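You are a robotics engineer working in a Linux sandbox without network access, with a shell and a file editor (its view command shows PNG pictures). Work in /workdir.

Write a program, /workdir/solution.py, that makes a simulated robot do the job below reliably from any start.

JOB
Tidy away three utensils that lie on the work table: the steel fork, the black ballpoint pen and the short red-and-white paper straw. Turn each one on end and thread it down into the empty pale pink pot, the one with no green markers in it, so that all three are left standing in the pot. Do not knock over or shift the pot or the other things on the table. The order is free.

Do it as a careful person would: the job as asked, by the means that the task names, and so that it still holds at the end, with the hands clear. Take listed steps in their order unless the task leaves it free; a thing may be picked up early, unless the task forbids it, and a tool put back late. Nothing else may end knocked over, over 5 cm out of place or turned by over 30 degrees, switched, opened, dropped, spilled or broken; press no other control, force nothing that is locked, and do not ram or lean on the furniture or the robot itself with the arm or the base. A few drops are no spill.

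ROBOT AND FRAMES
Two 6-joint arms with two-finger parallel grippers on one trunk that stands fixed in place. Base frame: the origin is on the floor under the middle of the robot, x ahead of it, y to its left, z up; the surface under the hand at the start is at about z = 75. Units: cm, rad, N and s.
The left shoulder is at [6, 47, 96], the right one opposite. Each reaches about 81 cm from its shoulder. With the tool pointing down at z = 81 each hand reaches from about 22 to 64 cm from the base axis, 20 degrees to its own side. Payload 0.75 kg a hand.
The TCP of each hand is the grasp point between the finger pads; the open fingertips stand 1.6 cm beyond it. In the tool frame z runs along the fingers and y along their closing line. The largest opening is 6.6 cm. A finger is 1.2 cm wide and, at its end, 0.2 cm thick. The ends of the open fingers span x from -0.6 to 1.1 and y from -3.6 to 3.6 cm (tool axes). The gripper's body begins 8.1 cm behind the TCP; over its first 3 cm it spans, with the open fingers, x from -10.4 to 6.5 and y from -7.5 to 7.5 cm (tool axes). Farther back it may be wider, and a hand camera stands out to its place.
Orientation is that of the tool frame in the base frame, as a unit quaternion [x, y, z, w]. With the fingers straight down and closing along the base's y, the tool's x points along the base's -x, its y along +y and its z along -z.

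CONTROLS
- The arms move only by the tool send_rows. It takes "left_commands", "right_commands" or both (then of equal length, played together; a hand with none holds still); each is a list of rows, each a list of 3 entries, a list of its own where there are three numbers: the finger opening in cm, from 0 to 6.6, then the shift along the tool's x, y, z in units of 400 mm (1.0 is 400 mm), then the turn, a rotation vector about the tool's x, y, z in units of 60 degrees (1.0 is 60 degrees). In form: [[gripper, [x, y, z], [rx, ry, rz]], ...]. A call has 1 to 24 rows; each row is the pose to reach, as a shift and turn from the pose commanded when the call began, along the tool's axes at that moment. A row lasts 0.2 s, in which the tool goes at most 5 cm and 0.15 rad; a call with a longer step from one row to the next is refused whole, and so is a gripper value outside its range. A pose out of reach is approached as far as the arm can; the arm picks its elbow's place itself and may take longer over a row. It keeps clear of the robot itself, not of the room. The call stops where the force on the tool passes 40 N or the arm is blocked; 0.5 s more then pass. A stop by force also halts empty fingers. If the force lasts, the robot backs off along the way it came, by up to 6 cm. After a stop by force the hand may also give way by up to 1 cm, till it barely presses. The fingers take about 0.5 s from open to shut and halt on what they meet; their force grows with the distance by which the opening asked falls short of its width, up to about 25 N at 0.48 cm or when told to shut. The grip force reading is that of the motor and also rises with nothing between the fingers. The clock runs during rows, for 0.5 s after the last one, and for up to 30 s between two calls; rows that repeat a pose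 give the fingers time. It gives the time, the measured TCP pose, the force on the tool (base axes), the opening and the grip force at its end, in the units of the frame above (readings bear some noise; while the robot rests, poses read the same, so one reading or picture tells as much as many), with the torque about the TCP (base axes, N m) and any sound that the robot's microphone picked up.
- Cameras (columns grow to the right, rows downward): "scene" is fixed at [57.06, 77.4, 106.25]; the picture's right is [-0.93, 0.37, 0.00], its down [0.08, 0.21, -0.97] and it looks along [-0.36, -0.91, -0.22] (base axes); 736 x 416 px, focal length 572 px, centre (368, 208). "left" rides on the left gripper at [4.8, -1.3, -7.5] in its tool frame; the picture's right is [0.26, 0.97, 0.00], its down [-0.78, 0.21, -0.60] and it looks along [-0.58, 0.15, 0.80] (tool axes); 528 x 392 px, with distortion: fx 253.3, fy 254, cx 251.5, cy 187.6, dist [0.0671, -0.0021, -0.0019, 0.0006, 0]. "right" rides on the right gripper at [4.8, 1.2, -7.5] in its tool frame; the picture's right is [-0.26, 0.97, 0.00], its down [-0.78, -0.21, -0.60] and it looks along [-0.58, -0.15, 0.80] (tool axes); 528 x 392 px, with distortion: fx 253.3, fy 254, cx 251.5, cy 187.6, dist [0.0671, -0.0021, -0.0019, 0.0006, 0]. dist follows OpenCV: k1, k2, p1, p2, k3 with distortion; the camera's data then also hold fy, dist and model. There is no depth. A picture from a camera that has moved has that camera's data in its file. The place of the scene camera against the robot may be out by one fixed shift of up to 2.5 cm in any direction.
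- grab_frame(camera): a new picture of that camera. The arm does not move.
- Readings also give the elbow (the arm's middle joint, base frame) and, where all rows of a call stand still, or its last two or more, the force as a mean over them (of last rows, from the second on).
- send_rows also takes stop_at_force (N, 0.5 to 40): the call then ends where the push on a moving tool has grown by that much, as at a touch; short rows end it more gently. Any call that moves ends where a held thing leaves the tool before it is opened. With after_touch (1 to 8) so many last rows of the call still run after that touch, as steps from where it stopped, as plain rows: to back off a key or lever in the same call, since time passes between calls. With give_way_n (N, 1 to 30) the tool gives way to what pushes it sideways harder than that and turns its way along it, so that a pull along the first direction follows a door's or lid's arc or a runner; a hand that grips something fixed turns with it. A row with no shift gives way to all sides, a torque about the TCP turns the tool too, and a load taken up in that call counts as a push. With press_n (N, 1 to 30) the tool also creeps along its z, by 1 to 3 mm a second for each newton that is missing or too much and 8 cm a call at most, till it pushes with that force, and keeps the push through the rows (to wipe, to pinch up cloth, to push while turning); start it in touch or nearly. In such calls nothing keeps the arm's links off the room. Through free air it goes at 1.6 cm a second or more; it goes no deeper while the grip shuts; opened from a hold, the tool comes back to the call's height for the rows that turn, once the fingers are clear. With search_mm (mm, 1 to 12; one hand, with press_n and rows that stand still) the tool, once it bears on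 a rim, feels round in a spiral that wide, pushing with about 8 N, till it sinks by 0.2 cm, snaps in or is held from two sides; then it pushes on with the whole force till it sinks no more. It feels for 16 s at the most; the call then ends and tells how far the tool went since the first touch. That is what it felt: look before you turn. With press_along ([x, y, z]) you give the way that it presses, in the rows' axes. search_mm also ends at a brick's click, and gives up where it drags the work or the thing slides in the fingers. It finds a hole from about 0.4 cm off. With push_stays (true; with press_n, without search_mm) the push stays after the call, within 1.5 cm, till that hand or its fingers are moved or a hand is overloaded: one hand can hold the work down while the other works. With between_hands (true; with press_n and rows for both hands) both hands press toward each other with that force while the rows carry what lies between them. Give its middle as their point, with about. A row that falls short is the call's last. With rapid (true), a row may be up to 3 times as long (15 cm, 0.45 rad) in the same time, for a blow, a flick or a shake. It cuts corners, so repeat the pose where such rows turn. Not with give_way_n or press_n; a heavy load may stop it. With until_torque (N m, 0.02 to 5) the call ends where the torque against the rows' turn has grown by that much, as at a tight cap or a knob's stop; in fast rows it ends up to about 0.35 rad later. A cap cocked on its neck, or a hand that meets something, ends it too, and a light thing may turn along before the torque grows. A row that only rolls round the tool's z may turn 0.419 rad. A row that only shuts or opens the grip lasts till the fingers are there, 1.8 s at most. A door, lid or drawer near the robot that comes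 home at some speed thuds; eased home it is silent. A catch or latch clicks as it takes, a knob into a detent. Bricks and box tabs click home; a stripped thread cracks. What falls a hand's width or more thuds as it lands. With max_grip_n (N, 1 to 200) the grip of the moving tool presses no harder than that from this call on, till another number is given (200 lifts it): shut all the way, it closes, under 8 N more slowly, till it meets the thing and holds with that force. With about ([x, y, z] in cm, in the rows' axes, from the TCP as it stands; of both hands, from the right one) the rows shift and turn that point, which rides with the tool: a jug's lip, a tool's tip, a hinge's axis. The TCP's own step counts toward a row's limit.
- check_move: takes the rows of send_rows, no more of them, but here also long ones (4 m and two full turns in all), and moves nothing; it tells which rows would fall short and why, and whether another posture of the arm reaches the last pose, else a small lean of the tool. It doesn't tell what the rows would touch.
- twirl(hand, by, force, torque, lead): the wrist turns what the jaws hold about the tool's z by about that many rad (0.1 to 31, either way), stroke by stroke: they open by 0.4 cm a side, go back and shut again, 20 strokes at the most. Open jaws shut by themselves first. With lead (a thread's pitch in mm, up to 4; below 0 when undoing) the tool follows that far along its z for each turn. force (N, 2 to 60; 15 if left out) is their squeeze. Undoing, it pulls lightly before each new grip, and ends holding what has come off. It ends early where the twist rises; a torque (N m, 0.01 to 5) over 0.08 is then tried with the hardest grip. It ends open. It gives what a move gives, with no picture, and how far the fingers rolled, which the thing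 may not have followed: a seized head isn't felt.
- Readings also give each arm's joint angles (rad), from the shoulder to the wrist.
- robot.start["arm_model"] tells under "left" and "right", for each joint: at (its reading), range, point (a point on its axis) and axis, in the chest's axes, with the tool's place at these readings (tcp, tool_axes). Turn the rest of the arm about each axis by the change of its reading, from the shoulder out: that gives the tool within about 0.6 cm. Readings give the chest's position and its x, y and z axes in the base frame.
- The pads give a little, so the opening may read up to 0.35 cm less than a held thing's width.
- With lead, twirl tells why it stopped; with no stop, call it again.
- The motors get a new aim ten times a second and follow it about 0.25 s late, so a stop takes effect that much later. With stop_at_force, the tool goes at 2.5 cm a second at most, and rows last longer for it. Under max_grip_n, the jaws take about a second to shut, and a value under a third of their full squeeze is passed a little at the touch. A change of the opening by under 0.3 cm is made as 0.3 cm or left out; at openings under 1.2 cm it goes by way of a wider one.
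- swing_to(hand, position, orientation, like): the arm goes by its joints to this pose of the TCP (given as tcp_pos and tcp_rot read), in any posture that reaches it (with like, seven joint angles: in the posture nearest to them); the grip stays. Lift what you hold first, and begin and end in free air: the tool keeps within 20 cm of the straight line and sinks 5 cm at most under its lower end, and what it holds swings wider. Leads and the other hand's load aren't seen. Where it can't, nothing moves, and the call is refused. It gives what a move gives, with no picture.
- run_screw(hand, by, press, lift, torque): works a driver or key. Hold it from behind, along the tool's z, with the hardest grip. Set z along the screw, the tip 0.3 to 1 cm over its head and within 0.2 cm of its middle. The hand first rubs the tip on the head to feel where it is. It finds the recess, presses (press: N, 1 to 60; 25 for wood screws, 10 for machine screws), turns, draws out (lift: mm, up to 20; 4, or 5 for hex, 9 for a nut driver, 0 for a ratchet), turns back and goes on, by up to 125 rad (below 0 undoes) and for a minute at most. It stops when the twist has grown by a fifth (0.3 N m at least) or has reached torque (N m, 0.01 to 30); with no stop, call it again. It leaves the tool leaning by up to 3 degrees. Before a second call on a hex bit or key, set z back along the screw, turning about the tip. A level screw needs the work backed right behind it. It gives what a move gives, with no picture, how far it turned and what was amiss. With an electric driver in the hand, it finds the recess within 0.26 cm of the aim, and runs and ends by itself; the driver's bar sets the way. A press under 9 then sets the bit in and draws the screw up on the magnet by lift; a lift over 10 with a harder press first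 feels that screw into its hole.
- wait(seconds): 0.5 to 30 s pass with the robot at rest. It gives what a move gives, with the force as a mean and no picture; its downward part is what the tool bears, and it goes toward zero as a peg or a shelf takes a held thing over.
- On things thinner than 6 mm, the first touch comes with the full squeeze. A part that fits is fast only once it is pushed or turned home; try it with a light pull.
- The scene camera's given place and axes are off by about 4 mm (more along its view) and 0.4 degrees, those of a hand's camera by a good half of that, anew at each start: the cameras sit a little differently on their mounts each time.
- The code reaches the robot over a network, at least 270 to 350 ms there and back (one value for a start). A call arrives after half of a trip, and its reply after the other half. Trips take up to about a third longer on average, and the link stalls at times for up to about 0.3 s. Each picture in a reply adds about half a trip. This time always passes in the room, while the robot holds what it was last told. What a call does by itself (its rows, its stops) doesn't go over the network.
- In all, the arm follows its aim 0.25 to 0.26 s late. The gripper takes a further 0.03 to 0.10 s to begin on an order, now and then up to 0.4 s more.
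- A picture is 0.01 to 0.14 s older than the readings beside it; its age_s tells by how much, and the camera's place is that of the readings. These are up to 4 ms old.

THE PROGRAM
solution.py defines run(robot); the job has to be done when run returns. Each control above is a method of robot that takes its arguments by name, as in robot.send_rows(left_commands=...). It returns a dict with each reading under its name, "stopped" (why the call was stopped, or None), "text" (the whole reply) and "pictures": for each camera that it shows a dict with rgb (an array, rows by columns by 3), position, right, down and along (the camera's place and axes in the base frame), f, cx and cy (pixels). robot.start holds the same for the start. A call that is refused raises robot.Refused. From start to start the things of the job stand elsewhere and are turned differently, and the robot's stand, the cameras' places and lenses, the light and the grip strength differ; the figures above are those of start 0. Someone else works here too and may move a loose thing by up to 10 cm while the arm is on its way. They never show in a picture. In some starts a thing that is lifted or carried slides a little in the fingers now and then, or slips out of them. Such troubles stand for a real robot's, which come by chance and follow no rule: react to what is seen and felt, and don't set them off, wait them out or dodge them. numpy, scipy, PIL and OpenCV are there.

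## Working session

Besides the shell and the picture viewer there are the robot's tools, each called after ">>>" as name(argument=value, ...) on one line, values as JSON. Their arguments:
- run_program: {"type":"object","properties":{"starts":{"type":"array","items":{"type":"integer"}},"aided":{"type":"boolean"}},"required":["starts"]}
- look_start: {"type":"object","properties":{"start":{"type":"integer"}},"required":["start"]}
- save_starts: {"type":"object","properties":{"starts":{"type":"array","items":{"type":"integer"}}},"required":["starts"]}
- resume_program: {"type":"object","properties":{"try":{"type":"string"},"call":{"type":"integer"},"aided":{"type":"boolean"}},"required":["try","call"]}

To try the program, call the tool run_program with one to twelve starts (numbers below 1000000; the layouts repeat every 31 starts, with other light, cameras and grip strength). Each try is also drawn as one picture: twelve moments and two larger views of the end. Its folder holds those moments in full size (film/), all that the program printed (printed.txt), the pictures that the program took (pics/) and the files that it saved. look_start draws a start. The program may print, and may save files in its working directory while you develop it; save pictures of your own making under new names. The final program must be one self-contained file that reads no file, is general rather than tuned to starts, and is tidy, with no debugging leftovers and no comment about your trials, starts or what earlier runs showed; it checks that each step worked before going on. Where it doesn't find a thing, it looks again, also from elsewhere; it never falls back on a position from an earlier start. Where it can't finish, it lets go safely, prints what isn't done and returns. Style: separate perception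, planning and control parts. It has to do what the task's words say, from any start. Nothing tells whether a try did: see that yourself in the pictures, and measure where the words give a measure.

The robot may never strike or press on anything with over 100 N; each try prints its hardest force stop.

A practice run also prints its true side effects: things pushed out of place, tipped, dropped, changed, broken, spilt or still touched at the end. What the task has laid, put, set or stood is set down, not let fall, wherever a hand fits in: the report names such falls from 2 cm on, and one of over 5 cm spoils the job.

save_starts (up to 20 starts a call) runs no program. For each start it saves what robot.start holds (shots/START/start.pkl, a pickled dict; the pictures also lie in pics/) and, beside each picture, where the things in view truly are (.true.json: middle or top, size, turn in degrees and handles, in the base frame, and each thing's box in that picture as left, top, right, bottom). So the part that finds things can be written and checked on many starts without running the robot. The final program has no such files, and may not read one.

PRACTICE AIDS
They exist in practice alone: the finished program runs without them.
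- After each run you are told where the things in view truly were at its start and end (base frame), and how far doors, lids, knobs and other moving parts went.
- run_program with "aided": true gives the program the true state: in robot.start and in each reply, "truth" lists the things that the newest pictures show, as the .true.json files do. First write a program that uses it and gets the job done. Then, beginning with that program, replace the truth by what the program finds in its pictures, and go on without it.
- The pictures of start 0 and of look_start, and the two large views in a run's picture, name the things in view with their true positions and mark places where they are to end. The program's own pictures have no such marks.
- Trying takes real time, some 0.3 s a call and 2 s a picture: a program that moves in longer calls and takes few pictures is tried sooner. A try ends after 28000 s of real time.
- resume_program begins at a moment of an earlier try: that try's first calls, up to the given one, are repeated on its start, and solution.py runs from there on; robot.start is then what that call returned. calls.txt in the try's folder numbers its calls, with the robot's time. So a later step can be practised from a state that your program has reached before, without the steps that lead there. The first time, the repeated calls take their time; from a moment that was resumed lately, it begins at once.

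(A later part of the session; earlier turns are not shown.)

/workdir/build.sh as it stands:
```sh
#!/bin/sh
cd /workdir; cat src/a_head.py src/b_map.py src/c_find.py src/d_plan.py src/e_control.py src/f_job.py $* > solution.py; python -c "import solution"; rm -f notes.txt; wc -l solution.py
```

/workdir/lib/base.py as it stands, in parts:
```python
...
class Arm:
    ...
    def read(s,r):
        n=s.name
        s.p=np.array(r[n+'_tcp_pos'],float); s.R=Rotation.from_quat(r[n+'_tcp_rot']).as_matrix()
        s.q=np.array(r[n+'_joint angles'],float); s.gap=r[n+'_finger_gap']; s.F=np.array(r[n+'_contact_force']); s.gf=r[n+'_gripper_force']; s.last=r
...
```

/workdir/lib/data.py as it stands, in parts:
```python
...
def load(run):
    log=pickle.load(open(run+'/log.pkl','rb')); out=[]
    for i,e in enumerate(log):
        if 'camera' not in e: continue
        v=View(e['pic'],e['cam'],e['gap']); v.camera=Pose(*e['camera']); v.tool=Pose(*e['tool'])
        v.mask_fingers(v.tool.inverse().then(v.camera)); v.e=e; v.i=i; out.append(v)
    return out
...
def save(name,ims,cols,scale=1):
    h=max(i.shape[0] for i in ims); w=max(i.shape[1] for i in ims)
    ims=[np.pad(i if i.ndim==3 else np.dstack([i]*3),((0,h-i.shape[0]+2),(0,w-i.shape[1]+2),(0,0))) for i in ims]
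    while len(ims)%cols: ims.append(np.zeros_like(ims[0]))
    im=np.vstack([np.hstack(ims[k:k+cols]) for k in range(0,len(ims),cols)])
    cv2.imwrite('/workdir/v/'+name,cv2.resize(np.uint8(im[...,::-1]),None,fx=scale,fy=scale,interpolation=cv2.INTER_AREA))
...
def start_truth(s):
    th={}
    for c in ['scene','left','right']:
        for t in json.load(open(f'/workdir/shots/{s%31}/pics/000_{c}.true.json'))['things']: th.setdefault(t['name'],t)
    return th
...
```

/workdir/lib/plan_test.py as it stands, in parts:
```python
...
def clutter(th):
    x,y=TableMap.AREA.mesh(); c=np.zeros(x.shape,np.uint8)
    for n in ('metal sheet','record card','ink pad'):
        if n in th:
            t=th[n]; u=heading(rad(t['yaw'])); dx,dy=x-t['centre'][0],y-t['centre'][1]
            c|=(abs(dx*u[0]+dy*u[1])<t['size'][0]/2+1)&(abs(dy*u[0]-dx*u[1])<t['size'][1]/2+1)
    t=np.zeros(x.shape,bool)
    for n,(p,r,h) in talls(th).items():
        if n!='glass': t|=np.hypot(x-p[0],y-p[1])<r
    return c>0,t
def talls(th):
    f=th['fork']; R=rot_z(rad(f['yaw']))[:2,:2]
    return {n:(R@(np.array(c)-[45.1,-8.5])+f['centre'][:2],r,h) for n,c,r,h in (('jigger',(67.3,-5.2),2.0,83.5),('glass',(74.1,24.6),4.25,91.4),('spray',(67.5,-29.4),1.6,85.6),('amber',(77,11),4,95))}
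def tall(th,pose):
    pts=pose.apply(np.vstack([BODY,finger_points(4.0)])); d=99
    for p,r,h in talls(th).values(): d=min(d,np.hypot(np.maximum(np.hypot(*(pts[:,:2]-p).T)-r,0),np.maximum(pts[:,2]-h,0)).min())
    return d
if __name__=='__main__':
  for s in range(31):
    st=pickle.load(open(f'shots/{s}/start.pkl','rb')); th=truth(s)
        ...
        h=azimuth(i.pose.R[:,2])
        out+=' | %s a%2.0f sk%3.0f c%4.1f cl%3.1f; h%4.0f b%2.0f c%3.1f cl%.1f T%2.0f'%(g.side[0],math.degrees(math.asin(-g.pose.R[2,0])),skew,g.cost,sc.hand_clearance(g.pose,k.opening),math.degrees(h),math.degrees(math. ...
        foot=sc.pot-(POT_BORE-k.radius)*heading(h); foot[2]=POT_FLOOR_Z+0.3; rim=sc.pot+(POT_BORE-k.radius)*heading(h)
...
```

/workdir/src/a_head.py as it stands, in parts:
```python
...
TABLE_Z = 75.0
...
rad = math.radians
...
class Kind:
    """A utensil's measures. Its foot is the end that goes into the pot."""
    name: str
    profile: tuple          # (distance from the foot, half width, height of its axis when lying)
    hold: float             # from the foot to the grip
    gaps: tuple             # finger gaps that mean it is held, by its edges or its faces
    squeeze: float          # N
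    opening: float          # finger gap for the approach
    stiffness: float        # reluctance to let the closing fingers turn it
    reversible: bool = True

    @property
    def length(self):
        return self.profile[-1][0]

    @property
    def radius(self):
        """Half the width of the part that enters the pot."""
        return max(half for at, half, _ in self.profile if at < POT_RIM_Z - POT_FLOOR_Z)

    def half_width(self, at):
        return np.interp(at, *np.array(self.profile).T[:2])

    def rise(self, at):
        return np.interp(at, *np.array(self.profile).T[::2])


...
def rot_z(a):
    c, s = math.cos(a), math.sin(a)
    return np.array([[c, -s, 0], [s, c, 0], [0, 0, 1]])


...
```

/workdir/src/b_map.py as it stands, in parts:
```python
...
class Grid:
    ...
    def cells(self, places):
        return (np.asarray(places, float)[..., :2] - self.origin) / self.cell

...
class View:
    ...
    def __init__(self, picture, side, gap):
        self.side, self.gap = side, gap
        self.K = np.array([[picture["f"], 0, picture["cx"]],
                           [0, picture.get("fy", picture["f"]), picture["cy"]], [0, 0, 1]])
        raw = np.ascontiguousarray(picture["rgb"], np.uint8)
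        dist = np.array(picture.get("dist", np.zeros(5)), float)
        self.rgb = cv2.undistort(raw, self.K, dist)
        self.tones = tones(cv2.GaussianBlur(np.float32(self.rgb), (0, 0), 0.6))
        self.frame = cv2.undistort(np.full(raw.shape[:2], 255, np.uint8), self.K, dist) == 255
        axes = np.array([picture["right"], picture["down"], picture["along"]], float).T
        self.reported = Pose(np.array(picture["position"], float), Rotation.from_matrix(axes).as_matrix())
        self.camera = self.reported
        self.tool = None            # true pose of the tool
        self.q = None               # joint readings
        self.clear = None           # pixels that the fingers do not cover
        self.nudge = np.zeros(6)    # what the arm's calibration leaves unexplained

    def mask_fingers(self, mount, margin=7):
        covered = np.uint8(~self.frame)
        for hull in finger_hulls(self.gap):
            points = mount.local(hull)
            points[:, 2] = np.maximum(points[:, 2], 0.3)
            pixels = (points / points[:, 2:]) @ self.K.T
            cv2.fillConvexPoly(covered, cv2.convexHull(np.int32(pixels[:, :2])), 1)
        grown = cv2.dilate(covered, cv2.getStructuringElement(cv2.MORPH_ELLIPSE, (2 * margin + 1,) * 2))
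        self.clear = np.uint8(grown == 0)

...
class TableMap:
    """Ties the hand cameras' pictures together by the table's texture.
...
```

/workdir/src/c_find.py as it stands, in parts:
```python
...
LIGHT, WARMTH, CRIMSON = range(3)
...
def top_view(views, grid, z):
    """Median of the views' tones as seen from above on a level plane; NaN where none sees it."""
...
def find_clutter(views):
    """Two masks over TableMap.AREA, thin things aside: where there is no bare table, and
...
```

```bash
cd /workdir && cat > lib/t21.py <<'E'
exec(open('/workdir/lib/data.py').read())
seen={}
for run in sorted(glob.glob('/workdir/runs/01[0-3]_*/log.pkl'))[:5]:
    log=pickle.load(open(run,'rb')); f=json.load(open(f"/workdir/shots/{int(run.split('start')[1].split('/')[0])%31}/pics/000_scene.true.json"))['things']
    f=[t for t in f if t['name']=='fork'][0]; R=rot_z(-rad(f['yaw']))[:2,:2]
    for n,t in log[15]['truth'].items():
        c=t.get('centre') or t.get('top')
        if n not in seen and c: seen[n]=(R@(np.array(c[:2])-f['centre'][:2])+[45.1,-8.5],t.get('size'),t.get('foot_top_z') or t.get('top_z'))
for n,(c,s,z) in sorted(seen.items(),key=lambda e:e[1][0][1]): print(n,c,s,z)
V=load('/workdir/runs/010_start35')
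save('a.png',[v.rgb for v in V if v.e.get('tag') in ('look','above')][1:5]+[V[3].rgb,V[6].rgb],3,1)
E
python lib/t21.py
```

```text
candle jar [ 63.9 -55.1] [8.1, 8.1, 9.4] [75.1, 84.5]
dish with the black cherry strip [ 71.8 -41.1] [10.3, 10.3, 3.0] [75.0, 78.0]
spray button [ 67.5 -29.4] None None
spray head [ 67.5 -29.4] [2.2, 2.2, 8.2] [76.0, 84.2]
spray bottle [ 67.5 -29.4] [3.8, 3.8, 8.0] [75.0, 83.0]
wipe sachet [ 70.9 -13.3] [2.8, 4.2, 0.1] [75.0, 75.1]
fork [45.1 -8.5] [18.2, 2.6, 1.5] [75.0, 76.5]
crumpled tissue [74.  -5.3] None 77.8
jigger [67.3 -5.2] [4.0, 4.0, 8.5] [75.0, 83.5]
record card [54.8 -3.6] [9.5, 13.5, 0.0] [75.0, 75.1]
pen pot [28.4  0.6] [7.5, 7.5, 8.8] [75.0, 83.8]
pot [34.   5.4] [5.0, 5.0] None
scent strip [72.7  8.3] [12.0, 1.2, 0.1] [75.0, 75.1]
instruction card [58.5 11.3] [13.0, 17.8, 0.0] [75.1, 75.2]
scent menu [59. 12.] [12.7, 17.8, 0.0] [75.1, 75.2]
wick [77.  12.1] [1.5, 1.4, 12.7] [75.4, 88.1]
paper straw [60.4 12.4] [10.2, 0.7, 0.7] [75.2, 76.0]
metal sheet [58.3 17.4] [32.5, 24.5, 0.1] [75.0, 75.1]
mixing glass [74.1 24.6] [8.5, 8.3, 16.4] [75.0, 91.4]
used glove [54.1 24.8] None 78.3
ballpoint pen [35.6 34.3] [15.5, 0.8, 0.9] [75.0, 75.9]
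putty lump [74.4 42.2] [1.9, 1.8, 1.5] [74.6, 77.2]
ink pad [51.  52.5] [11.0, 14.4, 1.6] [75.0, 76.6]
rubber stamp [44.5 63.5] [6.2, 3.0, 7.8] [75.0, 82.8]
gift card [56.  64.5] [7.5, 10.0, 0.0] [75.0, 75.0]
dial [47.  72.5] None None
kitchen timer [47.  72.5] [6.2, 6.2, 3.4] [75.0, 78.4]
```

View /workdir/v/a.png

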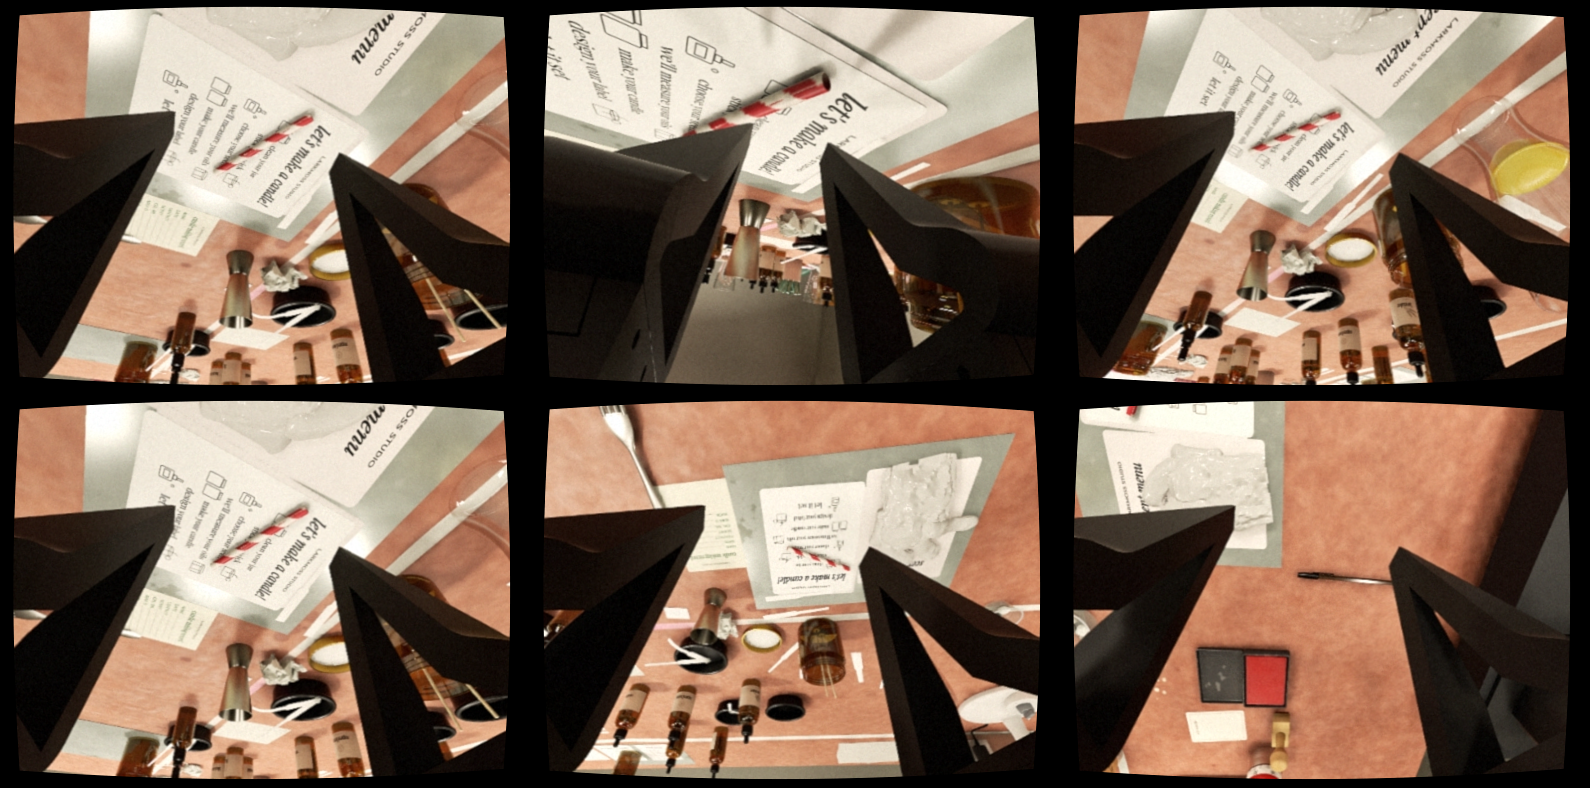

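```bash
cd /workdir && sed -i "s/('amber',(77,11),4,95))}/('amber',(77,12),4.1,85),('wick',(77,12),1.5,88.2),('jar',(63.9,-55.1),4.1,84.5),('stamp',(44.5,63.5),3.2,82.8))}/" lib/plan_test.py && python - <<'E'
p='/workdir/lib/plan_test.py'; s=open(p).read()
s=s.replace("""d=99
    for p,r,h in talls(th).values(): d=min(d,np.hypot(np.maximum(np.hypot(*(pts[:,:2]-p).T)-r,0),np.maximum(pts[:,2]-h,0)).min())
    return d""","""d=(99,'')
    for n,(p,r,h) in talls(th).items(): d=min(d,(np.hypot(np.maximum(np.hypot(*(pts[:,:2]-p).T)-r,0),np.maximum(pts[:,2]-h,0)).min(),n[:2]))
    return d""").replace("T%2.0f'%","T%2.0f%s'%").replace("min(tall(th,g.pose),tall(th,i.pose)))","*min(tall(th,g.pose),tall(th,i.pose)))")
open(p,'w').write(s)
E
python lib/plan_test.py | sed -E 's/ +/ /g'
```

```text
 0 | l a40 sk-10 c 2.4 cl3.3; h -0 b34 c0.3 cl1.4 T15ji | l a40 sk -0 c 2.2 cl3.1; h -0 b40 c1.9 cl1.3 T23st | r a35 sk 0 c 8.1 cl4.0; h 45 b40 c8.1 cl1.0 T17ji
 1 | l a35 sk -0 c 3.5 cl4.2; h -0 b39 c0.3 cl1.4 T13ji | l a35 sk 0 c 2.5 cl4.0; h -0 b45 c2.2 cl1.2 T27st | l a40 sk 0 c 7.6 cl2.9; h -0 b35 c5.7 cl1.0 T19ji
 2 | l a35 sk -0 c 3.4 cl4.2; h -0 b39 c0.3 cl1.4 T14gl | l a35 sk -0 c 2.2 cl4.0; h -0 b45 c2.2 cl1.2 T11st | r a30 sk 0 c10.1 cl4.8; h 90 b45 c10.0 cl1.3 T16ji
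 3 | l a25 sk 0 c 4.7 cl2.3; h -0 b49 c0.8 cl1.3 T13ji | l a35 sk-10 c 4.9 cl4.0; h -0 b45 c2.2 cl1.2 T13st | SHIFT r (24.2<99.0) [-4. -8.] cl1.8 | r a35 sk 0 c 6.4 cl4.1; h 30 b40 c6.4 cl1.3 T23ji
 4 | l a35 sk-30 c10.9 cl4.2; h -0 b39 c0.3 cl1.4 T 1gl | l a35 sk-10 c 3.0 cl4.0; h -0 b45 c2.2 cl1.2 T23st | r a40 sk 0 c 6.3 cl3.1; h 15 b35 c6.0 cl1.0 T19ji
 5 | l a20 sk-20 c 9.9 cl2.1; h -0 b54 c2.4 cl1.1 T12ji | l a35 sk 10 c 3.9 cl3.5; h -0 b45 c2.2 cl1.2 T23st | l a40 sk 0 c 7.3 cl3.1; h -0 b35 c5.7 cl1.0 T19ji
 6 | l a35 sk 10 c 2.8 cl4.2; h -15 b39 c0.3 cl1.4 T17gl | l a40 sk 10 c 5.1 cl2.2; h -15 b40 c2.0 cl1.3 T26gl | r a40 sk 0 c 6.0 cl3.1; h -15 b35 c5.7 cl1.0 T19ji
 7 | l a30 sk -0 c 4.1 cl5.0; h -0 b44 c0.3 cl1.4 T 5gl | l a40 sk-10 c 4.2 cl2.4; h -0 b40 c1.9 cl1.3 T24st | l a40 sk 0 c 7.3 cl3.1; h -0 b35 c5.7 cl1.0 T19ji
 8 | r a35 sk 0 c 7.2 cl4.2; h -0 b39 c0.3 cl1.4 T 7ji | l a30 sk 0 c 5.3 cl4.8; h 15 b44 c4.1 cl1.2 T19gl | r a35 sk 0 c 9.8 cl4.0; h 120 b40 c9.7 cl1.3 T17ji
 9 | l a35 sk 0 c 4.2 cl4.2; h -0 b39 c0.3 cl1.4 T 7gl | l a35 sk 0 c 2.8 cl2.8; h -0 b45 c2.2 cl1.2 T29gl | r a35 sk 0 c 6.4 cl4.0; h 15 b40 c6.4 cl0.9 T17ji
10 | r a35 sk 0 c 4.7 cl4.2; h -0 b39 c0.3 cl1.4 T 6gl | r a40 sk -0 c 2.2 cl3.1; h -0 b40 c1.9 cl1.3 T29ji | SHIFT r (17.9<31.8) [12. 24.] cl3.4 | r a35 sk 0 c 6.0 cl4.1; h -0 b40 c6.0 cl0.9 T29ji
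11 | l a30 sk 0 c 4.1 cl5.0; h -0 b44 c0.3 cl1.4 T10gl | l a40 sk-10 c 3.1 cl3.1; h -0 b40 c1.9 cl1.3 T33st | r a35 sk 0 c 8.6 cl4.0; h 45 b40 c8.4 cl1.0 T17ji
12 | l a30 sk 0 c 4.3 cl5.0; h 30 b44 c0.5 cl1.4 T11gl | l a35 sk 0 c 2.5 cl4.0; h 30 b45 c2.4 cl1.2 T18st | r a40 sk 0 c 6.1 cl3.1; h 30 b35 c5.9 cl1.0 T19ji
13 | l a40 sk 0 c 2.5 cl3.3; h -0 b34 c0.3 cl1.4 T16ji | l a40 sk -0 c 2.2 cl3.1; h -0 b40 c1.9 cl1.3 T16st | r a35 sk 0 c 6.4 cl4.0; h 30 b40 c6.4 cl1.3 T17ji
14 | l a35 sk 0 c 4.2 cl4.2; h -0 b39 c0.3 cl1.4 T 8gl | l a40 sk 0 c 2.2 cl3.1; h -0 b40 c1.9 cl1.3 T33gl | r a35 sk 0 c 9.2 cl4.0; h 105 b40 c9.1 cl1.3 T17ji
15 | l a30 sk 10 c 4.9 cl5.0; h -0 b44 c0.3 cl1.4 T10ji | l a35 sk 0 c 2.5 cl4.0; h -0 b45 c2.2 cl1.2 T19st | l a40 sk 0 c 7.3 cl3.1; h -0 b35 c5.7 cl1.0 T19ji
16 | l a35 sk 0 c 4.2 cl4.2; h -0 b39 c0.3 cl1.4 T12gl | l a35 sk -0 c 2.3 cl4.0; h -0 b45 c2.3 cl1.2 T20st | r a40 sk 10 c15.1 cl1.1; h 30 b35 c6.5 cl1.4 T19ji
17 | r a25 sk -0 c 1.7 cl5.8; h -0 b49 c0.8 cl1.3 T 4am | r a25 sk 10 c 6.3 cl3.0; h -0 b55 c4.1 cl1.1 T25ji | SHIFT r (17.8<31.7) [24. 8.] cl3.4 | r a35 sk 0 c 6.2 cl3.4; h -0 b40 c6.0 cl0.9 T 9gl
18 | l a35 sk -0 c 0.3 cl4.2; h -0 b39 c0.3 cl1.4 T11gl | l a40 sk 0 c 2.2 cl3.1; h -0 b40 c1.9 cl1.3 T22st | r a35 sk 0 c 9.1 cl4.0; h 105 b40 c9.1 cl1.3 T17ji
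19 | l a35 sk 0 c 3.9 cl4.2; h -0 b39 c0.3 cl1.4 T14gl | l a35 sk 10 c 5.4 cl4.0; h -0 b45 c2.2 cl1.2 T25gl | r a35 sk 0 c 6.8 cl4.0; h 30 b40 c6.8 cl1.3 T17ji
20 | l a20 sk 10 c14.8 cl0.7; h -0 b54 c2.4 cl1.1 T13ji | l a35 sk -0 c 2.9 cl4.0; h -0 b45 c2.2 cl1.2 T26ji | l a40 sk-10 c10.2 cl2.9; h -0 b35 c5.7 cl1.0 T18ji
21 | l a35 sk 10 c 4.9 cl4.2; h -0 b39 c0.3 cl1.4 T10gl | l a35 sk 0 c 2.4 cl4.0; h -0 b45 c2.2 cl1.2 T19gl | r a35 sk 0 c 6.5 cl4.0; h 30 b40 c6.4 cl1.3 T17ji
22 | l a30 sk 0 c 4.1 cl5.0; h -0 b44 c0.3 cl1.4 T 6gl | l a35 sk-10 c 3.5 cl4.0; h -0 b45 c2.2 cl1.2 T23st | r a30 sk 0 c 9.7 cl4.8; h 90 b45 c9.6 cl1.3 T16ji
23 | l a35 sk -0 c 4.3 cl4.2; h -0 b39 c0.3 cl1.4 T10gl | l a35 sk-10 c 3.3 cl3.5; h -0 b45 c2.2 cl1.2 T33ji | r a40 sk 0 c 6.3 cl3.1; h 15 b35 c6.0 cl1.0 T19ji
24 | l a35 sk -0 c 4.3 cl4.2; h -15 b39 c0.3 cl1.4 T 6gl | l a40 sk 0 c 2.2 cl3.1; h -15 b40 c2.0 cl1.3 T28gl | r a40 sk 0 c 6.0 cl3.1; h -15 b35 c5.7 cl1.0 T19ji
25 | r a35 sk -0 c 6.1 cl4.2; h -0 b39 c0.3 cl1.4 T 8ji | l a35 sk -0 c 2.4 cl4.0; h -15 b45 c2.4 cl1.2 T21st | r a25 sk 0 c 9.4 cl2.3; h 15 b50 c7.5 cl1.3 T15ji
26 | l a35 sk 0 c 0.3 cl4.2; h -0 b39 c0.3 cl1.4 T13ji | l a40 sk -0 c 2.2 cl3.1; h -0 b40 c1.9 cl1.3 T13gl | r a35 sk 0 c 9.1 cl4.0; h 105 b40 c9.1 cl1.3 T17ji
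27 | l a30 sk -0 c 4.1 cl5.0; h -0 b44 c0.3 cl1.4 T 8gl | l a40 sk 0 c 2.2 cl3.1; h -0 b40 c1.9 cl1.3 T14st | r a25 sk 0 c11.2 cl5.6; h 90 b50 c10.9 cl1.3 T15ji
28 | l a35 sk-10 c 4.8 cl4.2; h -0 b39 c0.3 cl1.4 T 7gl | l a35 sk -0 c 3.0 cl4.0; h -0 b45 c2.2 cl1.2 T19st | r a25 sk 0 c11.1 cl5.6; h 90 b50 c10.8 cl1.3 T15ji
29 | l a35 sk 0 c 3.7 cl4.2; h -0 b39 c0.3 cl1.4 T13gl | l a35 sk 0 c 2.3 cl4.0; h -0 b45 c2.2 cl1.2 T20gl | r a35 sk 0 c 9.2 cl2.1; h 30 b40 c6.8 cl1.3 T17ji
30 | r a20 sk -0 c 9.2 cl6.5; h -0 b54 c2.4 cl1.1 T 3ji | l a35 sk 10 c 4.3 cl2.6; h -15 b45 c2.7 cl1.2 T32st | r a35 sk 0 c 6.3 cl3.4; h -0 b40 c6.3 cl0.9 T17ji
```

```bash
cd /workdir && cat > lib/t22.py <<'E'
exec(open('/workdir/lib/data.py').read())
ims=[]
for run in ['010_start35','010_start48','012_start63','012_start71','012_start73','009_start38','009_start61','009_start41']:
    V=[v for v in load('/workdir/runs/'+run)][:14]
    top=top_view(V,TableMap.AREA,TABLE_Z+0.5)
    step = top - np.median(top[top[..., WARMTH] > np.nanmedian(top[..., WARMTH]) - 0.1], axis=0)
    cov,tall=find_clutter(V)
    im=np.dstack([cov*90]*3).astype(np.uint8); im[tall]=(200,0,0); im[step[...,CRIMSON]<-0.4]=(255,255,0); im[np.isnan(step[...,0])]=(0,0,60)
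    for n,(p,r,h) in talls(start_truth(int(run.split('start')[1]))).items():
        c=np.int32(TableMap.AREA.cells(p)); cv2.circle(im,tuple(c),int(r),(0,255,0),1)
        if n=='glass': print(run,np.nanmin(step[c[1]-4:c[1]+5,c[0]-4:c[0]+5,CRIMSON]))
    ims.append(cv2.resize(im,None,fx=2.4,fy=2.4,interpolation=cv2.INTER_NEAREST))
save('a.png',ims,8,1)
E
python lib/t22.py
sed "s/if n!='glass': t|=/t|=/" lib/plan_test.py > /tmp/pt.py; sed -i 's/for s in range(31)/for s in (4,7,8,10,17,22,24,25,30)/' /tmp/pt.py; python /tmp/pt.py | sed -E 's/ +/ /g' | cut -c1-100; sed -i "s/^NAMES=/TALL_Z=90\nNAMES=/" /tmp/pt.py; python /tmp/pt.py | sed -E 's/ +/ /g' | cut -c1-100
```

```text
010_start35 -0.21554282
010_start48 -0.17542188
012_start63 -0.15435599
012_start71 -0.24849364
012_start73 -0.06847629
009_start38 -0.24095553
009_start61 -0.2571714
009_start41 -0.17261149
 4 | l a35 sk-40 c19.5 cl4.2; h -0 b39 c0.3 cl1.4 T 2gl | l a35 sk-10 c 3.0 cl4.0; h -0 b45 c2.2 cl1
 7 | l a30 sk -0 c 4.1 cl5.0; h -0 b44 c0.3 cl1.4 T 5gl | l a40 sk-10 c 4.2 cl2.4; h -0 b40 c1.9 cl1
 8 | r a35 sk 0 c 7.2 cl4.2; h -0 b39 c0.3 cl1.4 T 7ji | l a30 sk 0 c 5.3 cl4.8; h 15 b44 c4.1 cl1.2
10 | r a35 sk 0 c 4.7 cl4.2; h -0 b39 c0.3 cl1.4 T 6gl | r a40 sk -0 c 2.2 cl3.1; h -0 b40 c1.9 cl1.
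17 | r a25 sk -0 c 1.7 cl5.8; h -0 b49 c0.8 cl1.3 T 4am | r a25 sk 10 c 6.3 cl3.0; h -0 b55 c4.1 cl1
22 | l a30 sk 0 c 4.1 cl5.0; h -0 b44 c0.3 cl1.4 T 6gl | l a35 sk-10 c 3.5 cl4.0; h -0 b45 c2.2 cl1.
24 | l a35 sk -0 c 4.3 cl4.2; h -15 b39 c0.3 cl1.4 T 6gl | l a40 sk 0 c 2.2 cl3.1; h -15 b40 c2.0 cl
25 | r a35 sk -0 c 6.1 cl4.2; h -0 b39 c0.3 cl1.4 T 8ji | l a35 sk -0 c 2.4 cl4.0; h -15 b45 c2.4 cl
30 | r a20 sk -0 c 9.2 cl6.5; h -0 b54 c2.4 cl1.1 T 3ji | l a35 sk 10 c 4.3 cl2.6; h -15 b45 c2.7 cl
 4 | l a35 sk-40 c19.5 cl4.2; h -0 b39 c0.3 cl1.4 T 2gl | l a35 sk-10 c 3.0 cl4.0; h -0 b45 c2.2 cl1
 7 | l a30 sk -0 c 4.1 cl5.0; h -0 b44 c0.3 cl1.4 T 5gl | l a40 sk-10 c 4.2 cl2.4; h -0 b40 c1.9 cl1
 8 | r a35 sk 0 c 7.2 cl4.2; h -0 b39 c0.3 cl1.4 T 7ji | l a30 sk 0 c 5.3 cl4.8; h 15 b44 c4.1 cl1.2
10 | r a35 sk 0 c 4.7 cl4.2; h -0 b39 c0.3 cl1.4 T 6gl | r a40 sk -0 c 2.2 cl3.1; h -0 b40 c1.9 cl1.
17 | r a25 sk -0 c 1.7 cl5.8; h -0 b49 c0.8 cl1.3 T 4am | r a25 sk 10 c 6.3 cl3.0; h -0 b55 c4.1 cl1
22 | l a30 sk 0 c 4.1 cl5.0; h -0 b44 c0.3 cl1.4 T 6gl | l a35 sk-10 c 3.5 cl4.0; h -0 b45 c2.2 cl1.
24 | l a35 sk -0 c 4.3 cl4.2; h -15 b39 c0.3 cl1.4 T 6gl | l a40 sk 0 c 2.2 cl3.1; h -15 b40 c2.0 cl
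25 | r a35 sk -0 c 6.1 cl4.2; h -0 b39 c0.3 cl1.4 T 8ji | l a35 sk -0 c 2.4 cl4.0; h -15 b45 c2.4 cl
30 | r a20 sk -0 c 9.2 cl6.5; h -0 b54 c2.4 cl1.1 T 3ji | l a35 sk 10 c 4.3 cl2.6; h -15 b45 c2.7 cl
```

View /workdir/v/a.png

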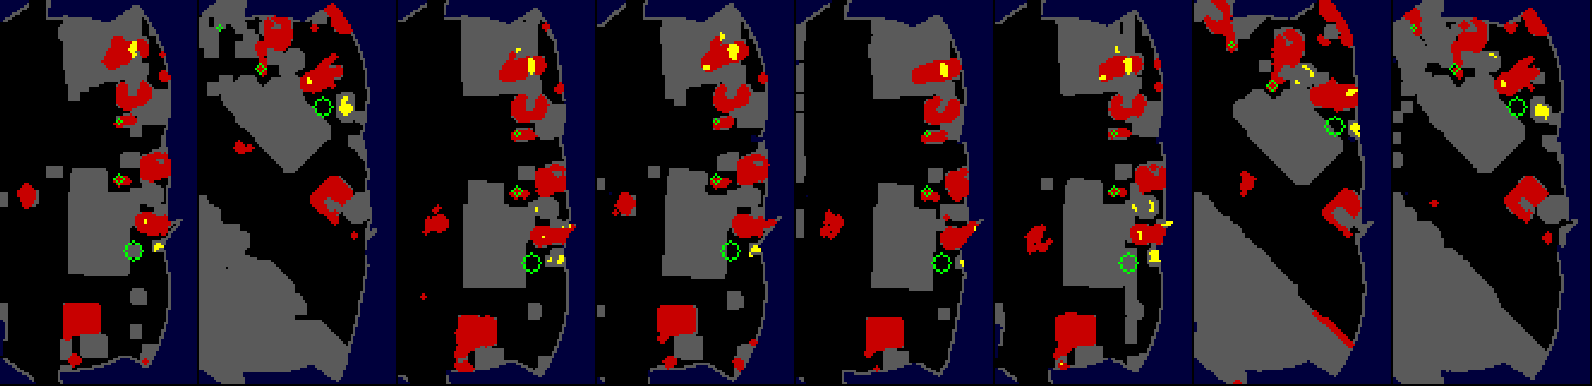

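```bash
cd /workdir && python - <<'E'
p='src/b_map.py'; s=open(p).read()
s=s.replace("""        self.tones = tones(cv2.GaussianBlur(np.float32(self.rgb), (0, 0), 0.6))
""","")
s=s.replace("""    def mask_fingers(self""","""    @property
    @functools.lru_cache(maxsize=16)
    def tones(self):
        return tones(cv2.GaussianBlur(np.float32(self.rgb), (0, 0), 0.6))

    def mask_fingers(self""")
open(p,'w').write(s)
E
./build.sh exp/dev.py; (for i in $(seq 1 150); do echo $(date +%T) $(free -m | awk '/Mem/{print $3}') $(pgrep -fc robot_link); sleep 10; done > /tmp/mem.txt 2>&1 &) ; echo started
```

```text
1714 solution.py
started
```

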